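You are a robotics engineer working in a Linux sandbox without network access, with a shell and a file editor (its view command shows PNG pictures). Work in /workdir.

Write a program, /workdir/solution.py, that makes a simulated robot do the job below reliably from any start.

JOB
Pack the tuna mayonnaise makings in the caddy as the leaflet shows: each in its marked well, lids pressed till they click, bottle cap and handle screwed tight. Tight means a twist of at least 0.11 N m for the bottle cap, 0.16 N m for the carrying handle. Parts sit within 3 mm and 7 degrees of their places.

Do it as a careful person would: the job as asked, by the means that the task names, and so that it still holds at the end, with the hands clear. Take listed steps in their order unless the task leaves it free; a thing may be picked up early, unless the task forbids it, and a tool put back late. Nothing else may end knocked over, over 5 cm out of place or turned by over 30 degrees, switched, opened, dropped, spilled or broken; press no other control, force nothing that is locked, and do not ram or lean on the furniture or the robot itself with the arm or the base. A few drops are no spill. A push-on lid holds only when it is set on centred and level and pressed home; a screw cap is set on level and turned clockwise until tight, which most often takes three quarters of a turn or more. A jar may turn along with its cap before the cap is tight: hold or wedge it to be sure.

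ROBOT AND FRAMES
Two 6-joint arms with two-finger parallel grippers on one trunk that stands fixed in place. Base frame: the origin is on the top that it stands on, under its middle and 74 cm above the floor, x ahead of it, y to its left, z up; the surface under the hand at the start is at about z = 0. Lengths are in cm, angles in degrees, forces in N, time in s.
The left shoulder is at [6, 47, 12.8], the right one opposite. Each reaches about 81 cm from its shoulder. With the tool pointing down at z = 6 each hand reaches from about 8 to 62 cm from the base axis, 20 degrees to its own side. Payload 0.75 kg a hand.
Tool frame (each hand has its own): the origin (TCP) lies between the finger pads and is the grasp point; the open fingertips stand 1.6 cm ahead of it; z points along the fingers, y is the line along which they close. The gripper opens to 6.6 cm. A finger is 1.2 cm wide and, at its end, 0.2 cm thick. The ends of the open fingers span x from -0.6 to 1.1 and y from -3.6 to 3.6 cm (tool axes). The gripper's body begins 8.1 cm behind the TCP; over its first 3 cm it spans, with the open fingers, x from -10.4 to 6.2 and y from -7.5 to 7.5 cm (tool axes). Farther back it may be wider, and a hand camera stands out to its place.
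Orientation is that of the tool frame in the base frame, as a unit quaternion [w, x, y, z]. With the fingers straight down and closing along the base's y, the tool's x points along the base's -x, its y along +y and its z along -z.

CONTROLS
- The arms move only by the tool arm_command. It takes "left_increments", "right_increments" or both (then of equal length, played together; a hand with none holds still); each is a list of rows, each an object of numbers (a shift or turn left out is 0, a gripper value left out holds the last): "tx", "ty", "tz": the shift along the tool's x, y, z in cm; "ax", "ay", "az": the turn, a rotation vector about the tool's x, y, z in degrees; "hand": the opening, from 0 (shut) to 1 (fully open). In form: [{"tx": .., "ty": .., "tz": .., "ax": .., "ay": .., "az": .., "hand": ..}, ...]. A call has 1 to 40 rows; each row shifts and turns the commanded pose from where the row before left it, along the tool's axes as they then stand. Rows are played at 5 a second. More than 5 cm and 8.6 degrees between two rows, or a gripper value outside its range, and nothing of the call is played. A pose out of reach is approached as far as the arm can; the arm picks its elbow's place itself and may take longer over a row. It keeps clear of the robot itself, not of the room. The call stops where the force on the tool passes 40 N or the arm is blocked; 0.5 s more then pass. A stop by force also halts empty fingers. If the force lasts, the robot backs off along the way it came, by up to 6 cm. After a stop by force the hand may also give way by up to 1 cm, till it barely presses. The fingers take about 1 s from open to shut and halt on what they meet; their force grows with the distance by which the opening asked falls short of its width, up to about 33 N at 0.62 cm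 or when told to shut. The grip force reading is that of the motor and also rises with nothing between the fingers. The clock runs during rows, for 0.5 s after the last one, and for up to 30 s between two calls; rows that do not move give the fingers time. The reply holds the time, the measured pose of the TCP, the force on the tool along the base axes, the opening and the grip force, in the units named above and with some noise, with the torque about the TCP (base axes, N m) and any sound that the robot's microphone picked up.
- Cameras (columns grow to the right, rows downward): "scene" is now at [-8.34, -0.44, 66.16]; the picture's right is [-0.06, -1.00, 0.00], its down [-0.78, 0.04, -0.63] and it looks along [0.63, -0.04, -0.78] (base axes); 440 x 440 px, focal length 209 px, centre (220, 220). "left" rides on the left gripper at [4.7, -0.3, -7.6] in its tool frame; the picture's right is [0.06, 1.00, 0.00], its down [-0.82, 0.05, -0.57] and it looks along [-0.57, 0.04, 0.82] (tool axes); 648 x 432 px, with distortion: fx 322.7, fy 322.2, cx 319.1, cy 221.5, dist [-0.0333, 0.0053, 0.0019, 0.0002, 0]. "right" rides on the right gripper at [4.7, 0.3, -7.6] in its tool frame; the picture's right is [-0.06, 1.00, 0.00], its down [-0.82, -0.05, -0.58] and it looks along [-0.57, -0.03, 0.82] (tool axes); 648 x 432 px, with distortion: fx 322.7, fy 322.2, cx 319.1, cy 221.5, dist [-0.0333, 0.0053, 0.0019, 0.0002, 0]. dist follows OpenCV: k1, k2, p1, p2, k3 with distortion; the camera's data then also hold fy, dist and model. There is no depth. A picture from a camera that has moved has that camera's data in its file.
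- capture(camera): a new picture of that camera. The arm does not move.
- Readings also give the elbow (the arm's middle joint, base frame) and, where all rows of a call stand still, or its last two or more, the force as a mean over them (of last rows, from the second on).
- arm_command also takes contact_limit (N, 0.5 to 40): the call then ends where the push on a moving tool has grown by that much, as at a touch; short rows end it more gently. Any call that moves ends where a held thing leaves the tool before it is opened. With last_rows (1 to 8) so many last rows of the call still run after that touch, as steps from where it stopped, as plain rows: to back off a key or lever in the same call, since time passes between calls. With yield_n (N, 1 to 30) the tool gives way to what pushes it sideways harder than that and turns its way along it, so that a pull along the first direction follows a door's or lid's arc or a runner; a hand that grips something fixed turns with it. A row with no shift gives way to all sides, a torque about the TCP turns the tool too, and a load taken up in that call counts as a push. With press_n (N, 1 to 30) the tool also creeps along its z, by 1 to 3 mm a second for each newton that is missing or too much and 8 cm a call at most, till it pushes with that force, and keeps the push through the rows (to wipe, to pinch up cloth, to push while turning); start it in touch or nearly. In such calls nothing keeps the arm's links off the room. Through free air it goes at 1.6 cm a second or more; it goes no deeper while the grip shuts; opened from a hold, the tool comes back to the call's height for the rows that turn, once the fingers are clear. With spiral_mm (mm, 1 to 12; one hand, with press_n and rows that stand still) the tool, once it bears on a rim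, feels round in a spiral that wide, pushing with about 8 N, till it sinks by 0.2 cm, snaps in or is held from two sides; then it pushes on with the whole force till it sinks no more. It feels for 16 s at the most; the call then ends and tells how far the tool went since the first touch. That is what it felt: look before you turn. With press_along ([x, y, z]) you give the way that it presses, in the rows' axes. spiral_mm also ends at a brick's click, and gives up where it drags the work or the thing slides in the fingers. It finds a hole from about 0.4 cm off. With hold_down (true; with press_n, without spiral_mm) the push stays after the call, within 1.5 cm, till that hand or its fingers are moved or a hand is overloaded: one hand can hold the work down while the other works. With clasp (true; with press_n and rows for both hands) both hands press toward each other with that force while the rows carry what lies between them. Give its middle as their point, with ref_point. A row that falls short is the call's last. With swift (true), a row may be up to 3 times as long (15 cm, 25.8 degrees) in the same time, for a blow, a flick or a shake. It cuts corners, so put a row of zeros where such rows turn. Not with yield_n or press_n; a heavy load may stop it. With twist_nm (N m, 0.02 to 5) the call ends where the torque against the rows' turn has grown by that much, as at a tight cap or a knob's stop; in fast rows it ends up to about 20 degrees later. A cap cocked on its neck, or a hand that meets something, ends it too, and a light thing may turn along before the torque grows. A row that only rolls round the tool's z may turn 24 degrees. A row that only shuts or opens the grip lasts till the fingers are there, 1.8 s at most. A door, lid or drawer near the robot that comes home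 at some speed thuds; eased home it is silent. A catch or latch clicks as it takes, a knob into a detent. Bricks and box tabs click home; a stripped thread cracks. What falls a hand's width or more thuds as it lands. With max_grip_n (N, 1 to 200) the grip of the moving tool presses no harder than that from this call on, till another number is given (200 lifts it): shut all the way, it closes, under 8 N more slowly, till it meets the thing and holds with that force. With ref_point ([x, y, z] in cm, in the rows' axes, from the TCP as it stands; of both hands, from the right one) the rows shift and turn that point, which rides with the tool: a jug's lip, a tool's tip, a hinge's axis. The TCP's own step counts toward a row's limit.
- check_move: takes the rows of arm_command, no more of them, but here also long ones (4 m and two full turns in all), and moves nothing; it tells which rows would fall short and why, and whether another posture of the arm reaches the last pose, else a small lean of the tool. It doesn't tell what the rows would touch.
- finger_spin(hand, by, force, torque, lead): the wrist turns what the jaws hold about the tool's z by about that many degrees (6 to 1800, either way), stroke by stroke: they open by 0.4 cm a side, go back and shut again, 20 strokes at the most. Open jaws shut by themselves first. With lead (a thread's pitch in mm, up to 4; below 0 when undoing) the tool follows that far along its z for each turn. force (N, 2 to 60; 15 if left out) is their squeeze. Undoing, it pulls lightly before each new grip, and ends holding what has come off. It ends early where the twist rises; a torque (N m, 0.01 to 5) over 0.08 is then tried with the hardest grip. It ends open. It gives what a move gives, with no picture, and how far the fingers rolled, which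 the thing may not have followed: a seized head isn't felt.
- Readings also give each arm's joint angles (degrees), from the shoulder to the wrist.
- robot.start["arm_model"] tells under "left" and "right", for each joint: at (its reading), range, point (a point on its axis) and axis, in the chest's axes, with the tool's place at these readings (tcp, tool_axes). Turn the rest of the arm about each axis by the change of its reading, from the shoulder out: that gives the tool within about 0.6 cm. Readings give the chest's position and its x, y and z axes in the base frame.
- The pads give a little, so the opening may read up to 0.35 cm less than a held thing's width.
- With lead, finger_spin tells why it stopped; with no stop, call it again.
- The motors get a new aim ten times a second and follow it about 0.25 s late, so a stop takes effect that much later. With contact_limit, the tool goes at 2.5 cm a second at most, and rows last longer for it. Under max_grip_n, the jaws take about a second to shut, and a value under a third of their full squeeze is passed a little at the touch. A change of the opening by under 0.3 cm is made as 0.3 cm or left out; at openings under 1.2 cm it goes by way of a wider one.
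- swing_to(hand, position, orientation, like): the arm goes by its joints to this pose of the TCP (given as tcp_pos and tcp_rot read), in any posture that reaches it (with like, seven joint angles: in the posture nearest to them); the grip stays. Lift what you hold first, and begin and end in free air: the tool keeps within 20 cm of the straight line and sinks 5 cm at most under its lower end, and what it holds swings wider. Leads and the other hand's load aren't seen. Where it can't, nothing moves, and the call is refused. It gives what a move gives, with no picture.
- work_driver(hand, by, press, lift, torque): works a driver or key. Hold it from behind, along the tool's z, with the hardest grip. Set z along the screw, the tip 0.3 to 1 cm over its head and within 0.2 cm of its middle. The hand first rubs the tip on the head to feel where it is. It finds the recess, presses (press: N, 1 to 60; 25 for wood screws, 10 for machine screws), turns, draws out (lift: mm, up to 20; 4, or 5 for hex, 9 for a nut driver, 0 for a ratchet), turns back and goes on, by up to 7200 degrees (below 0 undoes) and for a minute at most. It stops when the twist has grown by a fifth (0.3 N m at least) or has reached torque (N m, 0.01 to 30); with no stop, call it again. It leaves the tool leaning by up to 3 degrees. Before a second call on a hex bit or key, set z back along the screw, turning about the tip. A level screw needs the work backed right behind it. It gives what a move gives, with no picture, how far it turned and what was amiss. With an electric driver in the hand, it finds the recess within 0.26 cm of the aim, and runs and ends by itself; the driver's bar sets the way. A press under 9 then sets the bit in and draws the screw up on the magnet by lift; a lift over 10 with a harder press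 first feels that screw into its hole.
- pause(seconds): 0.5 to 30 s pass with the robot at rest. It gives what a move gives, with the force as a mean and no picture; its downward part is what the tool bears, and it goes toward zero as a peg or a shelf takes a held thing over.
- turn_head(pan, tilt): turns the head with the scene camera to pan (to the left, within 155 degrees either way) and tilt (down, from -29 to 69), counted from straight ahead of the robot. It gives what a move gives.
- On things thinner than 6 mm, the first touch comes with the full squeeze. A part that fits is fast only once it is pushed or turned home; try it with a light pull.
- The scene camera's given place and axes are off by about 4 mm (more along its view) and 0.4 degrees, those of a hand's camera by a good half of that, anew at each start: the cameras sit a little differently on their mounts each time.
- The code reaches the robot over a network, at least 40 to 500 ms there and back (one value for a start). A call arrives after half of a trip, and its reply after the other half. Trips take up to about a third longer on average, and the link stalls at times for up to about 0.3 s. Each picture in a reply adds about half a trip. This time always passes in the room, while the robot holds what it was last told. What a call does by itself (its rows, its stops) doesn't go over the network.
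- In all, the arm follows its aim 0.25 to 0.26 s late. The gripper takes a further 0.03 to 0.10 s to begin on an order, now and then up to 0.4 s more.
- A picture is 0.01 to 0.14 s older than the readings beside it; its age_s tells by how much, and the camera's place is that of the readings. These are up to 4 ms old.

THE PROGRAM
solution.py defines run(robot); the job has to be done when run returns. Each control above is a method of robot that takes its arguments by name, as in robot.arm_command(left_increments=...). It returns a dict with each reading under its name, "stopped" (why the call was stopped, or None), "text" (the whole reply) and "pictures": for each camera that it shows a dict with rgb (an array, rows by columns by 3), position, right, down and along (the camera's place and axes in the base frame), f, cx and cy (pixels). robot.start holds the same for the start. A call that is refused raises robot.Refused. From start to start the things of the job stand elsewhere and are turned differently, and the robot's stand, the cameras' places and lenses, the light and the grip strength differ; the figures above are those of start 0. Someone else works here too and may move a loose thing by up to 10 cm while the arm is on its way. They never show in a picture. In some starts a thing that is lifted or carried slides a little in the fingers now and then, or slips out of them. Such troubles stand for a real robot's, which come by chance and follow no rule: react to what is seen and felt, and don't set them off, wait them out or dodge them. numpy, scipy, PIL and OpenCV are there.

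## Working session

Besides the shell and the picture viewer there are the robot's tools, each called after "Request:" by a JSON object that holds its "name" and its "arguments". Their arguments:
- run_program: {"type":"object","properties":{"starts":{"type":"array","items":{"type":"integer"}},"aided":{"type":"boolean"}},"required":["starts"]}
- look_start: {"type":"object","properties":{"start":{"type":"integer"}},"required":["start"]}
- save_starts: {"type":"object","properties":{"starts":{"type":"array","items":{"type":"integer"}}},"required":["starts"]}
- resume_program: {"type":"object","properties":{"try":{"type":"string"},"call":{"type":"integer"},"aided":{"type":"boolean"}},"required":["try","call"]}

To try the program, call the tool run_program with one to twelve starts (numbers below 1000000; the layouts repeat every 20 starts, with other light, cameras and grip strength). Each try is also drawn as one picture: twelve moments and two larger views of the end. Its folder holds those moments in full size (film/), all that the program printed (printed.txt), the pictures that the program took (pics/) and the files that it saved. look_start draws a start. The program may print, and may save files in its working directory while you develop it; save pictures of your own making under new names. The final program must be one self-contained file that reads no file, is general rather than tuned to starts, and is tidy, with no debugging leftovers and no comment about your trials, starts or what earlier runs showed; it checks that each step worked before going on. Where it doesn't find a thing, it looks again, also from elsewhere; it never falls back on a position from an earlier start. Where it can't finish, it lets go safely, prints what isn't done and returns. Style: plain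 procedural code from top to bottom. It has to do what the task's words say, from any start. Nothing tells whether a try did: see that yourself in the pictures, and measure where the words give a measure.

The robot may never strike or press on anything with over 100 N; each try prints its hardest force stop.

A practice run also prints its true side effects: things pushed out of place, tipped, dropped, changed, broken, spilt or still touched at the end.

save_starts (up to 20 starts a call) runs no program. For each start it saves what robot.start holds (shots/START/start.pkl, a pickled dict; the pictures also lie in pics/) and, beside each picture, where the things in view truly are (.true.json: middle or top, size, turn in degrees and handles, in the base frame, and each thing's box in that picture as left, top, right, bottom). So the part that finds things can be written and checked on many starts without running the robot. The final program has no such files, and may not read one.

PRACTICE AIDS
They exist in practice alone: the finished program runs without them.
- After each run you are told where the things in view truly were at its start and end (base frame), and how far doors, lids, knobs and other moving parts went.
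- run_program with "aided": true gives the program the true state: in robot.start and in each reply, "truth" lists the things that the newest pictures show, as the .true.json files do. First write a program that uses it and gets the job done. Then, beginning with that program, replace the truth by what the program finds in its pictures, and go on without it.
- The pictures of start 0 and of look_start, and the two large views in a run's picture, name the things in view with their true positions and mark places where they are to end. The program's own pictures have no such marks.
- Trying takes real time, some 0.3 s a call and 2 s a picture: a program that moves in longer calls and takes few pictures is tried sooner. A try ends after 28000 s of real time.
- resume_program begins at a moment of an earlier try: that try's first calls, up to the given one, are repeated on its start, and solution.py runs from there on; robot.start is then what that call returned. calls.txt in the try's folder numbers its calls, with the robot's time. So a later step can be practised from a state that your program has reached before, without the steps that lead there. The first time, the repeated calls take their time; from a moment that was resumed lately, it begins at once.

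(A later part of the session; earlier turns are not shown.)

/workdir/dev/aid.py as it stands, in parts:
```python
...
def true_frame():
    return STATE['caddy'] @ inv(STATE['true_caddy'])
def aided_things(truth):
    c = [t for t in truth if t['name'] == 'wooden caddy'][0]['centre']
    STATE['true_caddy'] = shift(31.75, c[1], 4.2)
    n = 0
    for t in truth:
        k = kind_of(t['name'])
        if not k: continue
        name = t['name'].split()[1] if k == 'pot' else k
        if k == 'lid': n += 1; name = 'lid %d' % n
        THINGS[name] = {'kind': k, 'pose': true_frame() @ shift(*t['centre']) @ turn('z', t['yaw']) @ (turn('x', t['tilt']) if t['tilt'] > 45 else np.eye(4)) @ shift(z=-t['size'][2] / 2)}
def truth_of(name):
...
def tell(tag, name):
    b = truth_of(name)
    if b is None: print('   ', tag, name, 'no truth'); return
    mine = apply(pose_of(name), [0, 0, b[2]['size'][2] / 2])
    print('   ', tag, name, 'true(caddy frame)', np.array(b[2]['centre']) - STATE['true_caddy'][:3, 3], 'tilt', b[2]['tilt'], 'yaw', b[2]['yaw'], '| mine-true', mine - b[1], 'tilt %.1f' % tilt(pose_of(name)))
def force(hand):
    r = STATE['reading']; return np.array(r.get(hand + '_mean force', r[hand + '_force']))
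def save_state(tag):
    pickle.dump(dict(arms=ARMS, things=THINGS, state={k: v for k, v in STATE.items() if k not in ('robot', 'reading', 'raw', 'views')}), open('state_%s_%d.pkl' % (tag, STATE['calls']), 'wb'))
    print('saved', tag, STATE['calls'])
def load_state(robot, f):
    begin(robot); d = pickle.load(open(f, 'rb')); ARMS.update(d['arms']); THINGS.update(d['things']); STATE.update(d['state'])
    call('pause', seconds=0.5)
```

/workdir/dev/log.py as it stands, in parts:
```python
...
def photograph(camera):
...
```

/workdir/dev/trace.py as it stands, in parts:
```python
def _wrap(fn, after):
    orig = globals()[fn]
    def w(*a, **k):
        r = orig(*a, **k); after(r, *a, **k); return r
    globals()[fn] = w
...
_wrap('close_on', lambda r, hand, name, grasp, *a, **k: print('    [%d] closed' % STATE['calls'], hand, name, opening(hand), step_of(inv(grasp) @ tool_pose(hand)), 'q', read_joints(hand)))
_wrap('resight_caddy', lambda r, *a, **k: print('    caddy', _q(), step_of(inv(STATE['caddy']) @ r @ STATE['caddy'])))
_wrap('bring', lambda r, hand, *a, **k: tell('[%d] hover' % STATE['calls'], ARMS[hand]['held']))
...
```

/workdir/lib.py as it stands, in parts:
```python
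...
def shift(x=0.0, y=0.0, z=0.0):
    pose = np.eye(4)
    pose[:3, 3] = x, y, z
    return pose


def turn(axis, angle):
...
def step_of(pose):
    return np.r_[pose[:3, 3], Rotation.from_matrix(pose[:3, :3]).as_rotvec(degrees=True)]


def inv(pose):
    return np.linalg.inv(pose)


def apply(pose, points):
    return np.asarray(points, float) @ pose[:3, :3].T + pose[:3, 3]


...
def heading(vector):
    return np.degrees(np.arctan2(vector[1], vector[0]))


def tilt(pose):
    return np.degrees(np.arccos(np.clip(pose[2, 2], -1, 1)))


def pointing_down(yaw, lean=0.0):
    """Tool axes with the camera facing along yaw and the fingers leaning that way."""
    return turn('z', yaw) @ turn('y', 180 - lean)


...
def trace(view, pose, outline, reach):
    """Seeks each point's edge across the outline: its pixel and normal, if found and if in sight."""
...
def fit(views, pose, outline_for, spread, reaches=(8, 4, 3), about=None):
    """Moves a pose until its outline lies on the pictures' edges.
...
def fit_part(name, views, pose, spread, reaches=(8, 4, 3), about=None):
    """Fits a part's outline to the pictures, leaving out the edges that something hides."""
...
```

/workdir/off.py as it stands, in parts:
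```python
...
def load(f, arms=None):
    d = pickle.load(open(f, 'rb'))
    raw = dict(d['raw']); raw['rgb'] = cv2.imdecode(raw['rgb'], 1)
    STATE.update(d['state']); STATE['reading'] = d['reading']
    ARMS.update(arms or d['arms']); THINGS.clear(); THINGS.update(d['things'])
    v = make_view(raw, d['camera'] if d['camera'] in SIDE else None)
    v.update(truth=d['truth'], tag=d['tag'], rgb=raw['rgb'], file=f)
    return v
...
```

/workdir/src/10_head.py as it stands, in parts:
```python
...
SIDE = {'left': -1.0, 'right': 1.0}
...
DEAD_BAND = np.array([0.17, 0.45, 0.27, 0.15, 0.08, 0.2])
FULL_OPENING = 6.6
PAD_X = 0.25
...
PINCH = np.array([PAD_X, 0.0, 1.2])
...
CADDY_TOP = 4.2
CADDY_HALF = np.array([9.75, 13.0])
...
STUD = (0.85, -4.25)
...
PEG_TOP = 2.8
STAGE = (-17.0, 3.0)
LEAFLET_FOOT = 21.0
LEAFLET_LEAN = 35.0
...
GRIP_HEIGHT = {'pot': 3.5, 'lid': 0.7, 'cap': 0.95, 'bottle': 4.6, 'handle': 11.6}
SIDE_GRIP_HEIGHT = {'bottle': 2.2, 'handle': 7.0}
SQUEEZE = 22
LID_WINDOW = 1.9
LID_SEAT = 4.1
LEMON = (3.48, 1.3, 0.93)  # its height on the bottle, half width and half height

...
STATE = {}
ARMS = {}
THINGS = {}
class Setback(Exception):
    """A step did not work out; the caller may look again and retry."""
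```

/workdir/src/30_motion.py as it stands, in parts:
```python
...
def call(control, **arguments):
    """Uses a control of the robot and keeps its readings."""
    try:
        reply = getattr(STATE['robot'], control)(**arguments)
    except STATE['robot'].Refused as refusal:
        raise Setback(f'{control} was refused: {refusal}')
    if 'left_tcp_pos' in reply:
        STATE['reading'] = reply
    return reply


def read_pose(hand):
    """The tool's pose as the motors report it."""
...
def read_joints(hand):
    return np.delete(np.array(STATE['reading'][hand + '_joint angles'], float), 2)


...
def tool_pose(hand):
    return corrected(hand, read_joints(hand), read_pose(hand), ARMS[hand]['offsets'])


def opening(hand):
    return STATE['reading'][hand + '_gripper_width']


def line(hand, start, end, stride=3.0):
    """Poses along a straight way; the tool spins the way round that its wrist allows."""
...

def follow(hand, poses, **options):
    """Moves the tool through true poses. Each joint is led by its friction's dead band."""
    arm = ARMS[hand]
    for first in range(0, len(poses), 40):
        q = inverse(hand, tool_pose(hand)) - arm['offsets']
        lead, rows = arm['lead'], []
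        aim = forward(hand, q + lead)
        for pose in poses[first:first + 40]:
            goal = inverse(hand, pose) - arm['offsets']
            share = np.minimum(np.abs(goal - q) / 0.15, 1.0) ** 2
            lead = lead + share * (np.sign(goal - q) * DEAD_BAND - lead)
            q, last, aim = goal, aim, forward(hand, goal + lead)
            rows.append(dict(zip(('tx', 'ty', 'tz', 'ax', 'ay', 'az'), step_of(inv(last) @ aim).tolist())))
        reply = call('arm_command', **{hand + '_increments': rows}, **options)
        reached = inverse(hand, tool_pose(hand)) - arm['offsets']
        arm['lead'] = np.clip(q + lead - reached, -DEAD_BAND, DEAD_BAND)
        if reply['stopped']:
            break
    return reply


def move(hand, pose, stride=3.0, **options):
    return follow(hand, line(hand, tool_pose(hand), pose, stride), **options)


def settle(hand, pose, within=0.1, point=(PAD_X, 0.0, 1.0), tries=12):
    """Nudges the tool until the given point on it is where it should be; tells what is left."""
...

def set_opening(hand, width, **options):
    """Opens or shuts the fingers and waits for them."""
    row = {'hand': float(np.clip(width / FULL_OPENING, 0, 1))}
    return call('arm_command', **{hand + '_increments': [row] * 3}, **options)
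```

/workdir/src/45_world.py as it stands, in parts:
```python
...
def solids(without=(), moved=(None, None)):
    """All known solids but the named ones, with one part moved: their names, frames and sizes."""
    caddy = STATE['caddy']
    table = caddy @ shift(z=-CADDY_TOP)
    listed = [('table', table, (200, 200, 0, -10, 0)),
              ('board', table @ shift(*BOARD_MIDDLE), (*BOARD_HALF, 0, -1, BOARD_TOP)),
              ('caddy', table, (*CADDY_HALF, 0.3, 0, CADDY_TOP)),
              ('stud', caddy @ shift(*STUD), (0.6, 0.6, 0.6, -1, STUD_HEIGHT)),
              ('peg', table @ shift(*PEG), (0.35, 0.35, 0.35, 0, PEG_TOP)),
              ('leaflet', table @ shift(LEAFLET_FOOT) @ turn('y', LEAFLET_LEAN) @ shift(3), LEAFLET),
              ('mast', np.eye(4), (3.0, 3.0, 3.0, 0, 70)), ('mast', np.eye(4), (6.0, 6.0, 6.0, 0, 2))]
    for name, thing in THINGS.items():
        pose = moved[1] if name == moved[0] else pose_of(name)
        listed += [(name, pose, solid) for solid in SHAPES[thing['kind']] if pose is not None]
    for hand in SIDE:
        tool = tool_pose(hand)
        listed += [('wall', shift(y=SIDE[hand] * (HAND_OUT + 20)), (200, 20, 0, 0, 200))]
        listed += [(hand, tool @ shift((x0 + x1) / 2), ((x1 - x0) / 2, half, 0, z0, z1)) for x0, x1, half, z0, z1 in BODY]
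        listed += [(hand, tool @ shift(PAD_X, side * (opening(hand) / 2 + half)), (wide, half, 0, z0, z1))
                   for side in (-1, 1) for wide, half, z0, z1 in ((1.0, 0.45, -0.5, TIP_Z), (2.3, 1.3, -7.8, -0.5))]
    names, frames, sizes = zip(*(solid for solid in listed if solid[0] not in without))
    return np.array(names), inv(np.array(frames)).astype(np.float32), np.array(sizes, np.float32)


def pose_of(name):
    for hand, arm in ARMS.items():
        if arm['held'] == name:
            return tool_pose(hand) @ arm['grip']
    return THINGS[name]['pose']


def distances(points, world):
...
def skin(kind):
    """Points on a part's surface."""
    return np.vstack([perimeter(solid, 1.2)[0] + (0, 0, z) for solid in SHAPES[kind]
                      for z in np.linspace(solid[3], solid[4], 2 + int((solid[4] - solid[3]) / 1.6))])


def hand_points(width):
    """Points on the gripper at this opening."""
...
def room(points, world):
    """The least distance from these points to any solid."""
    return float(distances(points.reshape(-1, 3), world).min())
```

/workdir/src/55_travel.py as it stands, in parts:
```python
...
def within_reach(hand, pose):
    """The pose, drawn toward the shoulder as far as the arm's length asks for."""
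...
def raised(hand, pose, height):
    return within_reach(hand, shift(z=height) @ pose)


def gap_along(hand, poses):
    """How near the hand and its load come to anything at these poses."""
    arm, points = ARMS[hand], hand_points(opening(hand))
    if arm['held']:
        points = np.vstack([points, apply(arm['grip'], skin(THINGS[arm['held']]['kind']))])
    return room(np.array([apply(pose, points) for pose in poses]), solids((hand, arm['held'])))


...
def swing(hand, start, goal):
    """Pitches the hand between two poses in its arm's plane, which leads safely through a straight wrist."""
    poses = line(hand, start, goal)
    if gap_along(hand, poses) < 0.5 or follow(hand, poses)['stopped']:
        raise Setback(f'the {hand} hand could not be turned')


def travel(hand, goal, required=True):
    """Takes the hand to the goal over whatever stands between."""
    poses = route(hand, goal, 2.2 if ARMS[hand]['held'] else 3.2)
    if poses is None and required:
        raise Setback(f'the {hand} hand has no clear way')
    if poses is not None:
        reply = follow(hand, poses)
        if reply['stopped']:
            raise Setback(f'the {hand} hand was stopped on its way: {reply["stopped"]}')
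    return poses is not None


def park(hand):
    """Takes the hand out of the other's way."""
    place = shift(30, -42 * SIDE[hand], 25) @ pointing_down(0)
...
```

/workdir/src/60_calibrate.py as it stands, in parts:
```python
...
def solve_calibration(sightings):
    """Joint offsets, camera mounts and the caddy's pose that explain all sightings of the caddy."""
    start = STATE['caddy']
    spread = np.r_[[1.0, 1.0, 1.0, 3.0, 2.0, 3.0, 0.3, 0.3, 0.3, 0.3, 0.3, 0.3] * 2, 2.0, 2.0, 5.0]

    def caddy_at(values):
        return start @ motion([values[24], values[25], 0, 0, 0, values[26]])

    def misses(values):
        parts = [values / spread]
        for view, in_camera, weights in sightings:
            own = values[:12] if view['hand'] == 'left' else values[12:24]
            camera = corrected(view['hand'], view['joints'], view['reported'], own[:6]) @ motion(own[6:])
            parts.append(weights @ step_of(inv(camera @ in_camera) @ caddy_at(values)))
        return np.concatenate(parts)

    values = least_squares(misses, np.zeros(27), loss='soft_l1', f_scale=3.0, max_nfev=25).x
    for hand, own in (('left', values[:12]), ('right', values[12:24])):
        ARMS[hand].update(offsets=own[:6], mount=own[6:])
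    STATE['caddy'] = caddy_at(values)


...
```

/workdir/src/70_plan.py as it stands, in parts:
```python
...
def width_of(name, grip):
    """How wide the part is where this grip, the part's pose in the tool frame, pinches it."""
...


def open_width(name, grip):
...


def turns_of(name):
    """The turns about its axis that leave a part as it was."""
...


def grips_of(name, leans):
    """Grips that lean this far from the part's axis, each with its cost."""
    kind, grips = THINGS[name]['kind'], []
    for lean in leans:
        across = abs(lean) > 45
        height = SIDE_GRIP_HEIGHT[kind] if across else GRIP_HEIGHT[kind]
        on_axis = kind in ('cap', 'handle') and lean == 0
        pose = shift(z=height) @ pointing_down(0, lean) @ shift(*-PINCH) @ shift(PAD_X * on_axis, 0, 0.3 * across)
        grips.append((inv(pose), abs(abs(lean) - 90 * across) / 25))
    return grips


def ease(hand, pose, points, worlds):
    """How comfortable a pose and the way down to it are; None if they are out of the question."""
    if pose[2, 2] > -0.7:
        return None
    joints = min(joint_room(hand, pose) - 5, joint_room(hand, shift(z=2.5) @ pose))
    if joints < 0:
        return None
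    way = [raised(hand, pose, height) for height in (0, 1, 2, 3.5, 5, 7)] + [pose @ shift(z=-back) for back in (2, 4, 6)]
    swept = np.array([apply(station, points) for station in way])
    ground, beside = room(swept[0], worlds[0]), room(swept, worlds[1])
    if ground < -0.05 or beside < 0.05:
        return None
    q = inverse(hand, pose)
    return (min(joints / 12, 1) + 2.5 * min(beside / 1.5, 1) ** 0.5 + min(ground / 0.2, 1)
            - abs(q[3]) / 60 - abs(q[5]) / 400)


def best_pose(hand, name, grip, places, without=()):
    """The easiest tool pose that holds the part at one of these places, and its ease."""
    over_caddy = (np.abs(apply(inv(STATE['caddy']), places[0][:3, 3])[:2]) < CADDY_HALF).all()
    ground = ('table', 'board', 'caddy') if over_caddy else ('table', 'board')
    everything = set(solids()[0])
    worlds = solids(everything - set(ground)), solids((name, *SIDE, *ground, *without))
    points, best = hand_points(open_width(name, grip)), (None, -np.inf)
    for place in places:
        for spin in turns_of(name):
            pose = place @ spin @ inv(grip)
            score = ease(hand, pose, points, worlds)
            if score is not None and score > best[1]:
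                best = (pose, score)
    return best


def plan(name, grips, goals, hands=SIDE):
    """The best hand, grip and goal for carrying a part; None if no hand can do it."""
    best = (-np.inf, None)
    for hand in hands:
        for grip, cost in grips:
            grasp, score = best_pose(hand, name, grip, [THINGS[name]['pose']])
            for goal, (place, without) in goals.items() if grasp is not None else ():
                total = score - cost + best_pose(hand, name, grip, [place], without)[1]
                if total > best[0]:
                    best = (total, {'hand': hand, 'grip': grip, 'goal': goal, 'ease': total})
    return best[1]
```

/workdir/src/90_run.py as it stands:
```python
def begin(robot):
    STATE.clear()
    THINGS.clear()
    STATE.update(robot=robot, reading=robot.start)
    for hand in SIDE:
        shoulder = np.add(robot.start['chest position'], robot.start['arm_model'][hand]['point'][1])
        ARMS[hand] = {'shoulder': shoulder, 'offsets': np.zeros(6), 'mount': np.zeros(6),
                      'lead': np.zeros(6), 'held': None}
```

View /workdir/v/a.png

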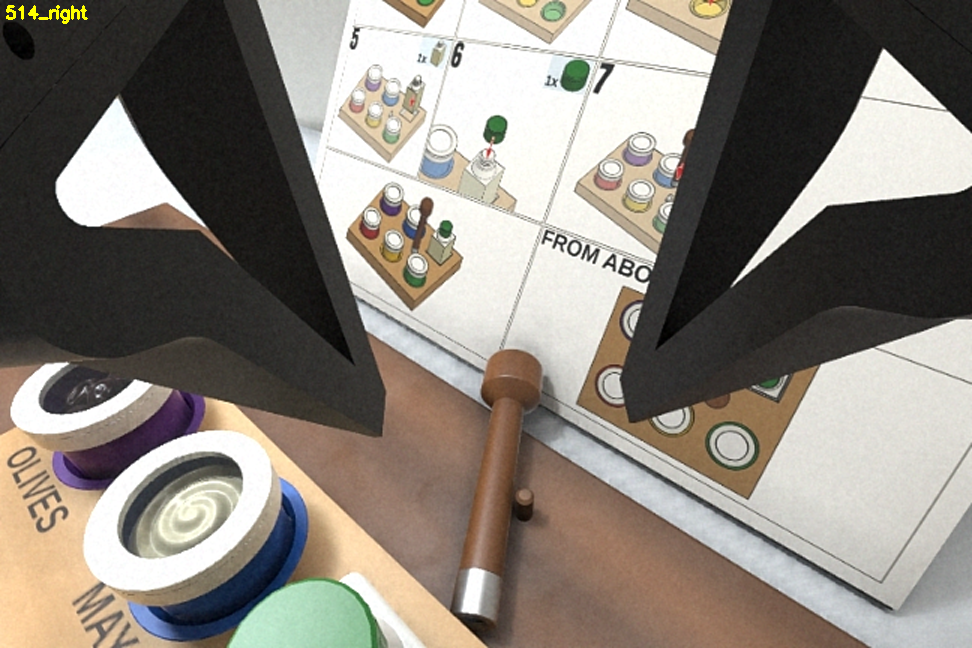

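```bash
cd /workdir
python3 - <<'EOF'
import json,glob
for s in range(20):
    T={}
    for f in glob.glob(f'shots/{s}/pics/*.true.json'):
        for t in json.load(open(f))['things']: T[t['name']+str(t['centre'])]=t
    out=[]
    for t in T.values():
        if t['name'] in('carrying handle','lemon juice bottle','bottle cap','wooden caddy'): out.append(f"{t['name'].split()[-1]} {t['centre']} y{t['yaw']:.0f} t{t['tilt']}")
    print(s,' | '.join(sorted(out)))
EOF
```

```text
0 bottle [58.0, 31.2, 2.1] y-55 t90 | caddy [31.7, -3.0, 3.4] y-90 t0 | cap [46.7, -17.8, 2.1] y120 t0 | handle [47.8, -8.0, 2.3] y-60 t88
1 bottle [54.1, 26.6, 4.3] y103 t0 | caddy [31.8, -3.0, 3.4] y-90 t0 | cap [32.4, -21.4, 2.1] y-26 t0 | handle [47.4, 1.7, 2.4] y-106 t86
2 bottle [46.3, 28.5, 5.5] y168 t0 | caddy [31.8, -3.0, 3.4] y-90 t0 | cap [30.8, -38.3, 2.1] y-138 t0 | handle [47.8, 20.3, 2.4] y-92 t85
3 bottle [46.7, 3.6, 5.5] y-61 t0 | caddy [31.8, -3.0, 3.4] y-90 t0 | handle [46.0, -8.8, 2.5] y9 t86
4 bottle [46.9, 28.9, 5.5] y71 t0 | caddy [31.8, -3.0, 3.4] y-90 t0 | cap [37.8, -24.3, 2.1] y-174 t0 | handle [46.4, -0.4, 2.5] y112 t86
5 bottle [47.5, 20.0, 5.5] y-90 t0 | caddy [31.7, -8.0, 3.4] y-90 t0 | cap [49.5, -20.2, 2.1] y-41 t0 | handle [46.5, 4.5, 2.5] y-78 t86
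6 bottle [49.1, 2.2, 5.5] y-88 t0 | caddy [31.7, -3.0, 3.4] y-90 t0 | cap [35.8, -29.2, 2.1] y169 t0 | handle [45.3, -7.9, 2.5] y-110 t86
7 bottle [54.7, 26.6, 4.3] y123 t0 | caddy [31.7, -3.0, 3.4] y-90 t0 | cap [30.0, -32.1, 2.1] y3 t0 | handle [47.1, -11.8, 2.5] y50 t86
8 bottle [39.6, 27.0, 5.5] y-59 t0 | caddy [31.7, -3.0, 3.4] y-90 t0 | handle [48.4, -6.2, 2.4] y22 t85
9 bottle [47.6, 17.7, 5.5] y31 t0 | caddy [31.7, -3.0, 3.4] y-90 t0 | cap [47.4, -39.2, 2.1] y-3 t0 | handle [48.6, -9.3, 2.4] y-76 t85
10 bottle [54.0, 28.5, 4.3] y64 t0 | caddy [31.8, -3.0, 3.4] y-90 t0 | cap [39.6, -30.6, 2.1] y59 t0 | handle [48.2, 15.3, 2.5] y115 t86
11 bottle [48.0, 28.5, 5.5] y82 t0 | caddy [31.7, -3.0, 3.4] y-90 t0 | cap [43.0, -41.0, 2.1] y93 t0 | handle [46.0, 2.6, 2.5] y-87 t86
12 bottle [44.4, 32.2, 5.5] y131 t0 | caddy [31.7, -3.0, 3.4] y-90 t0 | cap [42.7, -40.8, 2.1] y162 t0 | handle [47.7, -5.0, 2.4] y-116 t85
13 bottle [39.5, 20.4, 5.5] y-110 t0 | caddy [31.7, -3.0, 3.4] y-90 t0 | cap [33.1, -37.8, 2.1] y-53 t0 | handle [47.8, -6.9, 2.5] y-63 t86
14 bottle [57.7, 28.2, 2.1] y94 t90 | caddy [31.8, -3.0, 3.4] y-90 t0 | cap [35.6, -35.4, 2.1] y120 t0 | handle [48.8, 7.1, 2.5] y18 t86
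15 bottle [50.1, 31.8, 5.5] y-139 t0 | caddy [31.8, -3.0, 3.4] y-90 t0 | cap [31.9, -31.8, 2.1] y95 t0 | handle [47.2, -10.0, 7.7] y-90 t0
16 bottle [53.9, 26.6, 4.3] y-176 t0 | caddy [31.8, -3.0, 3.4] y-90 t0 | cap [46.8, -17.1, 2.1] y10 t0 | handle [50.1, 12.2, 2.3] y-27 t88
17 bottle [47.8, -6.4, 5.5] y-100 t0 | caddy [31.7, -8.0, 3.4] y-90 t0 | cap [30.8, -25.1, 2.1] y57 t0 | handle [38.8, 12.1, 2.5] y-11 t86
18 bottle [37.6, 31.3, 5.5] y-89 t0 | caddy [31.7, -3.0, 3.4] y-90 t0 | cap [43.2, -30.9, 2.1] y172 t0 | handle [46.4, -1.0, 2.5] y-119 t86
19 bottle [55.2, 25.9, 4.3] y94 t0 | caddy [31.7, -8.0, 3.4] y-90 t0 | cap [29.3, -34.0, 2.1] y-163 t0 | handle [48.2, -9.8, 2.4] y-42 t85
```

```bash
cd /workdir && python3 - <<'EOF'
s=open('src/10_head.py').read()
s=s.replace("STAGE = (-17.0, 3.0)\n","STAGE = [(-17.0, 3.0), (-17.0, -4.0), (-17.0, 10.0)]  # places on the table in front of the board\n")
s=s.replace("""SIDE_GRIP_HEIGHT = {'bottle': 2.2, 'handle': 7.0}
SQUEEZE = 22
LID_WINDOW = 1.9
LID_SEAT = 4.1
""","""SIDE_GRIP_HEIGHTS = {'pot': (1.2,), 'bottle': (2.2, 1.4), 'handle': (7.0, 8.3, 5.5, 4.0)}
HEIGHT = {'pot': 4.8, 'lid': 1.2, 'cap': 1.7, 'bottle': 8.5, 'handle': 13.0}
LYING = {'pot': (2.4, 90.0), 'bottle': (2.1, 90.0), 'handle': (1.27, 86.0)}  # middle's height and tilt
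SQUEEZE = 22
LID_WINDOW = 1.9
LID_SEAT = 4.1
CAP_SEAT = 7.85
""")
open('src/10_head.py','w').write(s)

s=open('src/30_motion.py').read()
s=s.replace("""        STATE['reading'] = reply
    return reply
""","""        STATE['reading'] = reply
    STATE['sounds'] += [line for line in reply['text'].split('\\n') if line.startswith('heard')]
    return reply
""")
s=s.replace("""        arm['lead'] = np.clip(q + lead - reached, -DEAD_BAND, DEAD_BAND)
        if reply['stopped']:
            break
    return reply
""","""        arm['lead'] = np.clip(q + lead - reached, -DEAD_BAND, DEAD_BAND) * (not reply['stopped'])
        if reply['stopped']:
            raise Setback(f'the {hand} hand was {reply["stopped"]}')
""")
s=s.replace("def follow(hand, poses, **options):","def follow(hand, poses):").replace("rows}, **options)\n        reached","rows})\n        reached")
s=s.replace("""def move(hand, pose, stride=3.0, **options):
    return follow(hand, line(hand, tool_pose(hand), pose, stride), **options)""","""def move(hand, pose, stride=3.0):
    follow(hand, line(hand, tool_pose(hand), pose, stride))""")
s=s[:s.index("def set_opening")]+'''def set_opening(hand, width):
    """Opens or shuts the empty fingers and waits for them."""
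    call('arm_command', **{hand + '_increments': [{'hand': float(np.clip(width / FULL_OPENING, 0, 1))}] * 3})


def squeeze(hand, force):
    call('arm_command', **{hand + '_increments': [{'hand': 0.0}] * 6}, max_grip_n=force)


def press(hand, force, rows=8, **options):
    """Pushes straight down with this force."""
    down = (-tool_pose(hand)[2, :3]).tolist()
    call('arm_command', **{hand + '_increments': [{}] * rows}, press_n=force, press_along=down, **options)


def roll(hand, angle, step, pitch=0.0, **options):
    """Turns the wrist, clockwise from above, and follows a thread; tells how far, and if it was stopped."""
    count, before = int(abs(angle) / step) + 1, read_joints(hand)[5]
    row = {'az': angle / count, 'tz': pitch * angle / 360 / count}
    reply = call('arm_command', **{hand + '_increments': [row] * count}, **options)
    return SIDE[hand] * (read_joints(hand)[5] - before), bool(reply['stopped'])
'''
open('src/30_motion.py','w').write(s)

s=open('src/45_world.py').read()
s=s.replace("""    caddy = STATE['caddy']
    table = caddy @ shift(z=-CADDY_TOP)
""","""    caddy, table = STATE['caddy'], STATE['table']
""").replace("('caddy', table, (*CADDY_HALF, 0.3, 0, CADDY_TOP))","('caddy', caddy, (*CADDY_HALF, 0.3, -CADDY_TOP, 0))")
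s=s.replace("""    return THINGS[name]['pose']

""","""    thing = THINGS[name]
    return STATE['caddy'] @ thing['pose'] if thing['packed'] else thing['pose']


def set_pose(name, pose, packed=False):
    \"\"\"Notes where a part rests; what is packed goes along with the caddy.\"\"\"
    THINGS[name].update(pose=inv(STATE['caddy']) @ pose if packed else pose, packed=packed)


def middle_of(kind, pose):
    return apply(pose, (0, 0, HEIGHT[kind] / 2))


def lying_pose(kind, place, direction):
    \"\"\"The pose of a part that lies on its side at this place.\"\"\"
    height, slope = LYING[kind]
    return shift(*place) @ shift(z=height) @ turn('z', direction) @ turn('y', slope) @ shift(z=-HEIGHT[kind] / 2)

""")
open('src/45_world.py','w').write(s)

s=open('src/55_travel.py').read()
s=s.replace("""    if gap_along(hand, poses) < 0.5 or follow(hand, poses)['stopped']:
        raise Setback(f'the {hand} hand could not be turned')
""","""    if gap_along(hand, poses) < 0.5:
        raise Setback(f'the {hand} hand has no room to turn')
    follow(hand, poses)
""").replace("""        reply = follow(hand, poses)
        if reply['stopped']:
            raise Setback(f'the {hand} hand was stopped on its way: {reply["stopped"]}')
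""","""        follow(hand, poses)
""")
open('src/55_travel.py','w').write(s)

s=open('src/60_calibrate.py').read()
s=s.replace("""    STATE['caddy'] = caddy_at(values)
""","""    STATE.update(caddy=caddy_at(values), table=caddy_at(values) @ shift(z=-CADDY_TOP))
""")
open('src/60_calibrate.py','w').write(s)

s=open('src/70_plan.py').read()
a=s.index('def grips_of'); b=s.index('def ease')
s=s[:a]+'''def grips_of(name, leans):
    """Grips that lean this far from the part's axis, each with its cost."""
    kind, grips = THINGS[name]['kind'], []
    for lean in leans:
        across = abs(lean) > 45
        on_axis = kind in ('cap', 'handle') and lean == 0
        for rank, height in enumerate(SIDE_GRIP_HEIGHTS[kind] if across else [GRIP_HEIGHT[kind]]):
            pose = shift(z=height) @ pointing_down(0, lean) @ shift(*-PINCH) @ shift(PAD_X * on_axis, 0, 0.3 * across)
            grips.append((inv(pose), abs(abs(lean) - 90 * across) / 25 + 0.2 * rank))
    return grips


'''+s[b:]
s=s[:s.index('def plan(')]+'''def plan(name, grips, goals, hands=SIDE, pose=None):
    """The best hand, grip and goal for carrying a part from where it is; None if no hand can do it.

    Each goal is a place with the names of what the part is to touch there."""
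    best = (-np.inf, None)
    for hand in hands:
        for grip, cost in grips:
            score = best_pose(hand, name, grip, pose_of(name) if pose is None else pose)[1] - cost
            for goal in goals if score + 4.5 > best[0] else ():
                total = score + (best_pose(hand, name, grip, *goal)[1] if goal else 4.5)
                if total > best[0]:
                    best = (total, {'hand': hand, 'grip': grip, 'goal': goal, 'ease': total})
    return best[1]
'''
a=s.index('def best_pose'); b=s.index('def plan(')
s=s[:a]+'''def best_pose(hand, name, grip, place, without=()):
    """The easiest tool pose that holds the part at this place, and its ease."""
    over_caddy = (np.abs(apply(inv(STATE['caddy']), place[:3, 3])[:2]) < CADDY_HALF).all()
    ground = ('table', 'board', 'caddy') if over_caddy else ('table', 'board')
    everything = set(solids()[0])
    worlds = solids(everything - set(ground)), solids((name, *SIDE, *ground, *without))
    points, best = hand_points(open_width(name, grip)), (None, -np.inf)
    for spin in turns_of(name):
        pose = place @ spin @ inv(grip)
        score = ease(hand, pose, points, worlds)
        if score is not None and score > best[1]:
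            best = (pose, score)
    return best


'''+s[b:]
open('src/70_plan.py','w').write(s)

s=open('src/90_run.py').read()
s=s.replace("STATE.update(robot=robot, reading=robot.start)","STATE.update(robot=robot, reading=robot.start, sounds=[])")
open('src/90_run.py','w').write(s)
EOF
cat > src/75_handle.py <<'EOF'
# ---------------------------------------------------------------- picking up and setting down

def other(hand):
    return 'left' if hand == 'right' else 'right'


def grasp_pose(hand, name, grip, place, without=()):
    pose = best_pose(hand, name, grip, place, without)[0]
    if pose is None:
        raise Setback(f'the {hand} hand has no room at the {name}')
    return pose


def check_grip(hand):
    """Measures how the part sits in the fingers and returns the picture."""
    arm = ARMS[hand]
    name, view = arm['held'], photograph(hand)
    if opening(hand) < width_of(name, arm['grip']) - 0.7:
        raise Setback(f'the {name} has left the fingers')
    spread = (0.3, 0.08, 0.3, 0.4, 0.7 if name == 'cap' else 2.0, 0.5)
    result = fit_part(name, [view], pose_of(name), spread, (16, 8, 4, 3), view['tool'] @ shift(*PINCH))
    STATE['last'] = result
    arm['grip'] = inv(view['tool']) @ result['pose']
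    return view


def close_on(hand, name, grasp):
    """Brings the open fingers round the part, shuts them on it and tells how they hold it."""
    grip = inv(grasp) @ pose_of(name)
    near = grasp @ shift(z=-2.0)
    set_opening(hand, open_width(name, grip))
    move(hand, near, 1.0)
    settle(hand, near, 0.2)
    move(hand, grasp, 0.5)
    settle(hand, grasp, 0.12, tries=3)
    squeeze(hand, SQUEEZE)
    if abs(opening(hand) - width_of(name, grip)) > 0.6:
        raise Setback(f'the fingers did not shut on the {name} as they should')
    grip = inv(tool_pose(hand)) @ pose_of(name)
    return shift(y=-apply(grip, [0, 0, apply(inv(grip), PINCH)[2]])[1]) @ grip


def pick(hand, name, grip):
    """Takes a close look at the part, grasps it and lifts it."""
    park(other(hand))
    set_opening(hand, FULL_OPENING)
    travel(hand, raised(hand, grasp_pose(hand, name, grip, pose_of(name)) @ shift(z=-6), 1))
    look_at(hand, name)
    grasp = grasp_pose(hand, name, grip, pose_of(name))
    ARMS[hand].update(grip=close_on(hand, name, grasp), held=name)
    move(hand, raised(hand, grasp, 3), 0.8)
    check_grip(hand)


def let_go(hand, packed=False):
    """Opens the fingers and draws them back."""
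    arm = ARMS[hand]
    name = arm['held']
    set_pose(name, pose_of(name), packed)
    set_opening(hand, open_width(name, arm['grip']))
    arm['held'] = None
    move(hand, within_reach(hand, tool_pose(hand) @ shift(z=-6)), 1.0)


def put_down(hand, place):
    """Sets the held part down on open ground."""
    name, grip = ARMS[hand]['held'], ARMS[hand]['grip']
    tool = grasp_pose(hand, name, grip, place)
    travel(hand, raised(hand, tool, 2.5))
    move(hand, shift(z=-0.1) @ tool, 0.4)
    let_go(hand)


def stage_places(name):
    """The free places in front of the board where the part can rest the way up that it is."""
    kind, spots = THINGS[name]['kind'], [apply(STATE['table'], (*spot, 0)) for spot in STAGE]
    if tilt(pose_of(name)) < 45:
        places = [shift(*spot) @ turn('z', yaw) for spot in spots for yaw in ((0, 45) if kind == 'bottle' else (0,))]
    else:
        places = [lying_pose(kind, spot, direction) for spot in spots for direction in range(-150, 0, 30)]
    world = solids((name, 'table', *SIDE))
    return [place for place in places if room(apply(place, skin(kind)), world) > 1.0]


def hand_over(name):
    """The left hand turns its load upright in front of the board and the right takes it from above."""
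    left, world = ARMS['left'], solids((name, 'table', 'board', *SIDE))
    spots = [apply(STATE['table'], (*spot, 0)) for spot in STAGE]
    spot = max(spots, key=lambda place: min(room(place + (0, 0, 3), world), 7.0))
    yaw = heading(spot - left['shoulder'])
    level = pointing_down(yaw, heading((-left['grip'][2, 2], -left['grip'][0, 2])) % 360) @ shift(*-PINCH)
    load = np.vstack([hand_points(opening('left')), apply(left['grip'], skin(THINGS[name]['kind']))])
    level = shift(spot[0], spot[1], 3.0 - apply(level, load)[:, 2].min()) @ level
    upright = shift(spot[0], spot[1], 12) @ pointing_down(yaw) @ shift(*-PINCH)
    travel('left', upright)
    swing('left', upright, level)
    try:
        settle('left', level, 0.3)
        check_grip('left')
        grip = grips_of(name, [0])[0][0]
        set_opening('right', FULL_OPENING)
        travel('right', raised('right', grasp_pose('right', name, grip, pose_of(name)), 5.5))
        spread = (0.5, 0.5, 0.5, 1.5, 1.5, 2 * (name == 'bottle'))
        result = fit_part(name, [photograph('right')], pose_of(name), spread, (20, 10, 4, 3))
        STATE['last'] = result
        left['grip'] = inv(tool_pose('left')) @ result['pose']
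        grasp = grasp_pose('right', name, grip, pose_of(name))
        grip = close_on('right', name, grasp)
        set_opening('left', FULL_OPENING)
        left['held'] = None
        ARMS['right'].update(held=name, grip=grip)
        move('left', level @ shift(z=-5), 1.0)
        travel('right', shift(8, -22, 1) @ grasp)
    finally:
        swing('left', level @ shift(z=-5), upright @ shift(x=8))
    park('left')
    check_grip('right')


def carrying_plan(name, goals, pose=None):
    """How to take a part toward one of the goals: from above, or by its side if it lies."""
    kind = THINGS[name]['kind']
    if tilt(pose_of(name) if pose is None else pose) > 45:
        return plan(name, grips_of(name, (90, 75, 105, 62)), [None], ['left'], pose)
    return plan(name, grips_of(name, (0,) if kind in ('cap', 'handle') else (0, 10, 20, 28, 35)), goals, SIDE, pose)


def restage(name, goals):
    """Moves a part that no hand can carry to its goal to a place from where one can."""
    leans = (0, 10, 20, 28, 35, 44) if tilt(pose_of(name)) < 45 else (90, -90, 75, -75, 105, -105, 60, -60, 120, -120)
    places = [(place, ()) for place in stage_places(name) if carrying_plan(name, goals, place)]
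    choice = plan(name, grips_of(name, leans), places)
    if not choice:
        raise Setback(f'no hand can get at the {name}')
    pick(choice['hand'], name, choice['grip'])
    put_down(choice['hand'], choice['goal'][0])
    look_at(choice['hand'], name)


def fetch(name, goals):
    """Gets the part into a hand that can set it at one of the goals; tells the hand and the goal."""
    for _ in range(3):
        choice = carrying_plan(name, goals)
        if not choice:
            restage(name, goals)
            continue
        pick(choice['hand'], name, choice['grip'])
        if choice['goal']:
            return choice['hand'], choice['goal']
        hand_over(name)
        if best_pose('right', name, ARMS['right']['grip'], *goals[0])[0] is not None:
            return 'right', goals[0]
        put_down('right', stage_places(name)[0])
    raise Setback(f'the {name} could not be taken in a useful grip')
EOF
cat > src/72_look.py <<'EOF'
def look_at(hand, name):
    """Looks at a part from where the hand is and corrects its pose; tells how far it was off."""
    view, before = photograph(hand), pose_of(name)
    upright = tilt(before) < 3
    spread = (0.6, 0.6, 0.3, 0.5, 0.5, 5 * (name == 'bottle')) if upright else (0.5, 0.5, 0.5, 4, 4, 2 * (name == 'bottle'))
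    result = fit_part(name, [view], before, spread, (20, 10, 4, 3))
    STATE['last'] = result
    set_pose(name, result['pose'], THINGS[name]['packed'])
    return np.linalg.norm(result['pose'][:3, 3] - before[:3, 3])


def resight_caddy(view):
    """Brings the caddy's pose up to date and tells by what motion it has changed."""
    before = STATE['caddy']
    level = shift(before[0, 3], before[1, 3], CADDY_TOP) @ turn('z', heading(before[:3, 0]))
    result = fit([view], level, caddy_outline, (0.4, 0.4, 0.15, 0.1, 0.1, 0.7), (12, 6, 3))
    STATE['last'] = result
    STATE['caddy'] = result['pose']
    return result['pose'] @ inv(before)
EOF
cat > src/80_fitting.py <<'EOF'
# ---------------------------------------------------------------- fitting the parts

def bring(hand, goal, mouth):
    """Carries the held part until its foot hovers over the mouth, which is that far above its seat."""
    arm = ARMS[hand]
    tool = grasp_pose(hand, arm['held'], arm['grip'], *goal)
    seat = tool @ arm['grip']
    travel(hand, raised(hand, tool, mouth + 4.5))
    seat = resight_caddy(check_grip(hand)) @ seat
    hover = shift(z=mouth + 0.5) @ seat @ inv(arm['grip'])
    move(hand, hover, 1.0)
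    settle(hand, hover, 0.07, arm['grip'][:3, 3])
    return seat


def lower(hand, seat, height):
    """Lowers the held part to this height over its seat and tells how far above that it stays."""
    move(hand, shift(z=height) @ seat @ inv(ARMS[hand]['grip']), 0.3)
    return pose_of(ARMS[hand]['held'])[2, 3] - seat[2, 3] - height


def screw_tight(hand, pitch, twist):
    """Turns the held part clockwise in strokes until it holds against the twist; tells how far it went."""
    arm, axis, turned, resisted = ARMS[hand], tool_pose(hand), 0.0, False
    while turned < 2000:
        squeeze(hand, 200)
        if resisted:
            angle, stopped = roll(hand, 30, 2, pitch, twist_nm=twist)
            turned += angle
            if stopped and angle < 12:
                return turned
        angle, resisted = roll(hand, 150 - SIDE[hand] * read_joints(hand)[5], 8, pitch, twist_nm=twist)
        turned += angle
        print('    stroke', angle, resisted, turned, STATE['reading'][hand + '_moment'], apply(inv(STATE['caddy']), tool_pose(hand)[:3, 3]))
        set_opening(hand, open_width(arm['held'], arm['grip']))
        roll(hand, -150 - SIDE[hand] * read_joints(hand)[5], 22)
        spin = heading((inv(axis) @ tool_pose(hand))[:2, 0])
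        settle(hand, axis @ shift(z=pitch * turned / 360) @ turn('z', spin), 0.1, (0, 0, 1))
    raise Setback(f'the {arm["held"]} did not become tight')
EOF
python3 - <<'EOF'
s=open('/workdir/dev/aid.py').read()
s=s.replace("THINGS[name] = {'kind': k, 'pose'","THINGS[name] = {'kind': k, 'packed': False, 'pose'").replace("return STATE['caddy'] @ inv(STATE['true_caddy'])","return STATE['table'] @ shift(z=CADDY_TOP) @ inv(STATE['true_caddy'])")
s=s.replace("    call('pause', seconds=0.5)","    STATE.setdefault('table', STATE['caddy'] @ shift(z=-CADDY_TOP))\n    for t in THINGS.values(): t.setdefault('packed', False)\n    call('pause', seconds=0.5)")
open('/workdir/dev/aid.py','w').write(s)
s=open('/workdir/dev/trace.py').read()
s=s.replace("step_of(inv(STATE['caddy']) @ r @ STATE['caddy'])","step_of(inv(STATE['table']) @ STATE['caddy'])")
s+="_wrap('lower', lambda r, hand, *a, **k: tell('[%d] lowered lag %.2f' % (STATE['calls'], r), ARMS[hand]['held']))\n"
open('/workdir/dev/trace.py','w').write(s)
EOF
cat > dev/t9.py <<'EOF'
def run(robot):
    load_state(robot, '/workdir/runs/019_start0/state_az_458.pkl')
    hand, goal = fetch('handle', [(STATE['caddy'] @ shift(*STUD, 0.2), ('stud',))])
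    save_state('held')
    seat = bring(hand, goal, 1.2)
    lower(hand, seat, 1.1); photograph(hand)
    press(hand, 5); photograph(hand); tell('pressed', 'handle'); save_state('set')
    print(screw_tight(hand, 0.125, 0.18))
    let_go(hand, True); look_at(hand, 'handle')
EOF
./build.sh dev/log.py dev/aid.py dev/trace.py dev/t9.py
```

```text
(no output)
```

Request:
{"name": "resume_program", "arguments": {"try": "019_start0", "call": 458, "aided": true}}

```text
start 0: the program ran to its end; ended at 979 s after 101 calls; force stops 0; side effects: none; picture: runs/020_start0/film.png
truly, at the start (base frame, cm): red tomato pot middle [32.0, 16.0, 3.6], turned -90.0 degrees; yellow tuna pot middle [30.6, -39.3, 3.6], turned -165.0 degrees; green cucumber pot middle [35.1, 32.9, 3.6], turned 34.0 degrees; purple olive pot middle [29.5, -24.5, 3.6], turned 103.0 degrees; blue mayonnaise pot middle [40.0, 16.0, 3.6], turned -90.0 degrees; lemon juice bottle middle [58.0, 31.2, 2.1], turned -55.0 degrees; pot lid middle [40.0, -22.0, 1.8], turned -90.0 degrees; pot lid middle [41.9, -37.6, 1.8], turned 66.0 degrees; pot lid middle [44.3, 26.6, 1.8], turned 176.0 degrees; pot lid middle [48.2, 11.1, 1.8], turned -132.0 degrees; pot lid middle [42.2, -29.2, 1.8], turned -180.0 degrees; bottle cap middle [46.7, -17.8, 2.1], turned 120.0 degrees; carrying handle middle [47.8, -8.0, 2.3], turned -60.0 degrees; wooden caddy middle [31.7, -3.0, 3.4], turned -90.0 degrees; makings board middle [36.0, -3.0, 1.4], turned -90.0 degrees; caddy leaflet middle [63.0, -3.0, 13.3], turned -90.0 degrees
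truly, at the end (base frame, cm): red tomato pot middle [27.6, 5.6, 4.8], turned -101.0 degrees; yellow tuna pot middle [27.6, -2.9, 4.8], turned -120.0 degrees; green cucumber pot middle [27.8, -11.4, 4.8], turned -9.0 degrees; purple olive pot middle [37.8, 5.6, 4.8], turned 120.0 degrees; blue mayonnaise pot middle [37.8, -3.0, 4.8], turned -109.0 degrees; lemon juice bottle middle [37.9, -11.4, 6.7], turned 87.0 degrees; pot lid middle [37.8, -3.0, 7.0], turned -98.0 degrees; pot lid middle [27.8, -11.4, 7.0], turned 114.0 degrees; pot lid middle [27.6, -2.9, 7.0], turned 128.0 degrees; pot lid middle [37.8, 5.6, 7.0], turned -107.0 degrees; pot lid middle [27.6, 5.6, 7.0], turned -141.0 degrees; bottle cap middle [37.9, -11.4, 10.5], turned 137.0 degrees; carrying handle middle [32.8, -7.2, 10.9], turned 144.0 degrees; wooden caddy middle [31.9, -2.9, 3.4], turned -90.0 degrees; makings board middle [36.1, -2.9, 1.4], turned -90.0 degrees; caddy leaflet middle [63.0, -3.0, 13.3], turned -90.0 degrees
2.2
    [475] look 81 0.96 handle true(caddy frame) [-17.25  10.1   -2.9 ] tilt 86 yaw -153.0 | mine-true [-0.01  0.06  0.15] tilt 87.1
    [479] look 82 0.90 handle true(caddy frame) [-17.25  10.1   -2.9 ] tilt 86 yaw -153.0 | mine-true [ 0.   -0.04  0.05] tilt 87.9
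    [487] closed left handle 1.56 [ 0.15  0.04  0.23 -0.02  0.4   0.02] q [ 79.3  20.6 103.5  -3.8  53.6  19.9]
    [489] grip 43 0.93 handle true(caddy frame) [-17.25  10.2    0.1 ] tilt 86 yaw -153.0 | mine-true [ 0.1  -0.11  0.1 ] tilt 87.9
    [493] grip 44 1.00 handle true(caddy frame) [-17.25   3.3    5.2 ] tilt 2 yaw 164.0 | mine-true [-0.01  0.28  0.02] tilt 1.0
    [503] closed right handle 3.03 [-0.09  0.01 -0.03  0.   -0.19 -0.05] q [79.4 25.9 66.6  1.9 87.2  1.4]
    [509] grip 50 0.69 handle true(caddy frame) [ -9.15 -18.8    6.1 ] tilt 2 yaw 165.0 | mine-true [-0.01 -0.06 -0.08] tilt 2.2
saved held 509
    [511] grip 62 0.86 handle true(caddy frame) [ 0.65 -4.3  12.  ] tilt 1 yaw 144.0 | mine-true [ 0.01 -0.11  0.01] tilt 1.4
    caddy 87 0.60 [ 0.12 -0.08  4.13 -0.   -0.   -0.08]
    [513] hover handle true(caddy frame) [ 1.05 -4.3   8.2 ] tilt 0 yaw 144.0 | mine-true [-0.02 -0.07  0.03] tilt 0.1
    [514] lowered lag 0.05 handle true(caddy frame) [ 1.05 -4.3   7.8 ] tilt 0 yaw 144.0 | mine-true [-0.02 -0.14 -0.01] tilt 0.2
    [516] press 5 F [2.02 3.28 4.02] tcp [ 0.85 -4.13 13.43]
    pressed handle true(caddy frame) [ 0.95 -4.3   7.2 ] tilt 0 yaw 144.0 | mine-true [-0.02  0.03  0.02] tilt 0.9
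    pressed handle true(caddy frame) [ 0.95 -4.3   7.2 ] tilt 0 yaw 144.0 | mine-true [-0.02  0.03  0.02] tilt 0.9
saved set 517
    stroke 151.4 False 151.4 [-0.09, -0.13, 0.05] [ 0.8  -4.36 13.36]
    stroke 298.9 False 450.29999999999995 [0.02, -0.02, 0.11] [ 0.92 -3.7  13.33]
    stroke 299.3 False 749.5999999999999 [0.11, -0.17, 0.08] [ 0.87 -4.25 13.2 ]
    stroke 298.5 False 1048.1 [0.03, -0.17, 0.14] [ 0.87 -4.18 13.14]
    stroke 299.0 False 1347.1 [-0.04, -0.01, 0.11] [ 0.88 -4.23 12.89]
   [552] arm_command stopped: stopped in row 12 (right hand): the torque grew by the amount asked; the commanded pose is now the measured one
    stroke 89.89999999999999 True 1437.0 [-0.19, 0.24, -0.31] [ 0.88 -4.19 12.94]
   [556] arm_command stopped: stopped in row 3 (right hand): the torque grew by the amount asked; the commanded pose is now the measured one
1438.6
    [559] look 55 0.81 handle true(caddy frame) [ 1.05 -4.2   6.7 ] tilt 0 yaw 144.0 | mine-true [-0.06 -0.06 -0.11] tilt 0.9
```

```bash
cd /workdir && head -30 runs/020_start0/printed.txt | cut -c1-200
```

```text
    [462] look 76 0.84 handle true(caddy frame) [16.05 -5.   -2.  ] tilt 89 yaw -60.0 | mine-true [ 0.18 -0.01 -0.2 ] tilt 91.9
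    [468] closed right handle 1.53 [-0.   -0.07  0.16  0.12  0.34 -0.32] q [41.8 57.5 34.2  3.  89.2 12.9]
    [470] grip 36 0.80 handle true(caddy frame) [16.05 -5.2   0.2 ] tilt 89 yaw -59.0 | mine-true [ 0.16  0.07 -0.15] tilt 92.2
    [475] look 81 0.96 handle true(caddy frame) [-17.25  10.1   -2.9 ] tilt 86 yaw -153.0 | mine-true [-0.01  0.06  0.15] tilt 87.1
    [479] look 82 0.90 handle true(caddy frame) [-17.25  10.1   -2.9 ] tilt 86 yaw -153.0 | mine-true [ 0.   -0.04  0.05] tilt 87.9
    [487] closed left handle 1.56 [ 0.15  0.04  0.23 -0.02  0.4   0.02] q [ 79.3  20.6 103.5  -3.8  53.6  19.9]
    [489] grip 43 0.93 handle true(caddy frame) [-17.25  10.2    0.1 ] tilt 86 yaw -153.0 | mine-true [ 0.1  -0.11  0.1 ] tilt 87.9
    [493] grip 44 1.00 handle true(caddy frame) [-17.25   3.3    5.2 ] tilt 2 yaw 164.0 | mine-true [-0.01  0.28  0.02] tilt 1.0
    [503] closed right handle 3.03 [-0.09  0.01 -0.03  0.   -0.19 -0.05] q [79.4 25.9 66.6  1.9 87.2  1.4]
    [509] grip 50 0.69 handle true(caddy frame) [ -9.15 -18.8    6.1 ] tilt 2 yaw 165.0 | mine-true [-0.01 -0.06 -0.08] tilt 2.2
saved held 509
    [511] grip 62 0.86 handle true(caddy frame) [ 0.65 -4.3  12.  ] tilt 1 yaw 144.0 | mine-true [ 0.01 -0.11  0.01] tilt 1.4
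    caddy 87 0.60 [ 0.12 -0.08  4.13 -0.   -0.   -0.08]
    [513] hover handle true(caddy frame) [ 1.05 -4.3   8.2 ] tilt 0 yaw 144.0 | mine-true [-0.02 -0.07  0.03] tilt 0.1
    [514] lowered lag 0.05 handle true(caddy frame) [ 1.05 -4.3   7.8 ] tilt 0 yaw 144.0 | mine-true [-0.02 -0.14 -0.01] tilt 0.2
    [516] press 5 F [2.02 3.28 4.02] tcp [ 0.85 -4.13 13.43]
    pressed handle true(caddy frame) [ 0.95 -4.3   7.2 ] tilt 0 yaw 144.0 | mine-true [-0.02  0.03  0.02] tilt 0.9
    pressed handle true(caddy frame) [ 0.95 -4.3   7.2 ] tilt 0 yaw 144.0 | mine-true [-0.02  0.03  0.02] tilt 0.9
saved set 517
    stroke 151.4 False 151.4 [-0.09, -0.13, 0.05] [ 0.8  -4.36 13.36]
    stroke 298.9 False 450.29999999999995 [0.02, -0.02, 0.11] [ 0.92 -3.7  13.33]
    stroke 299.3 False 749.5999999999999 [0.11, -0.17, 0.08] [ 0.87 -4.25 13.2 ]
    stroke 298.5 False 1048.1 [0.03, -0.17, 0.14] [ 0.87 -4.18 13.14]
    stroke 299.0 False 1347.1 [-0.04, -0.01, 0.11] [ 0.88 -4.23 12.89]
   [552] arm_command stopped: stopped in row 12 (right hand): the torque grew by the amount asked; the commanded pose is now the measured one
    stroke 89.89999999999999 True 1437.0 [-0.19, 0.24, -0.31] [ 0.88 -4.19 12.94]
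   [556] arm_command stopped: stopped in row 3 (right hand): the torque grew by the amount asked; the commanded pose is now the measured one
1438.6
    [559] look 55 0.81 handle true(caddy frame) [ 1.05 -4.2   6.7 ] tilt 0 yaw 144.0 | mine-true [-0.06 -0.06 -0.11] tilt 0.9
```

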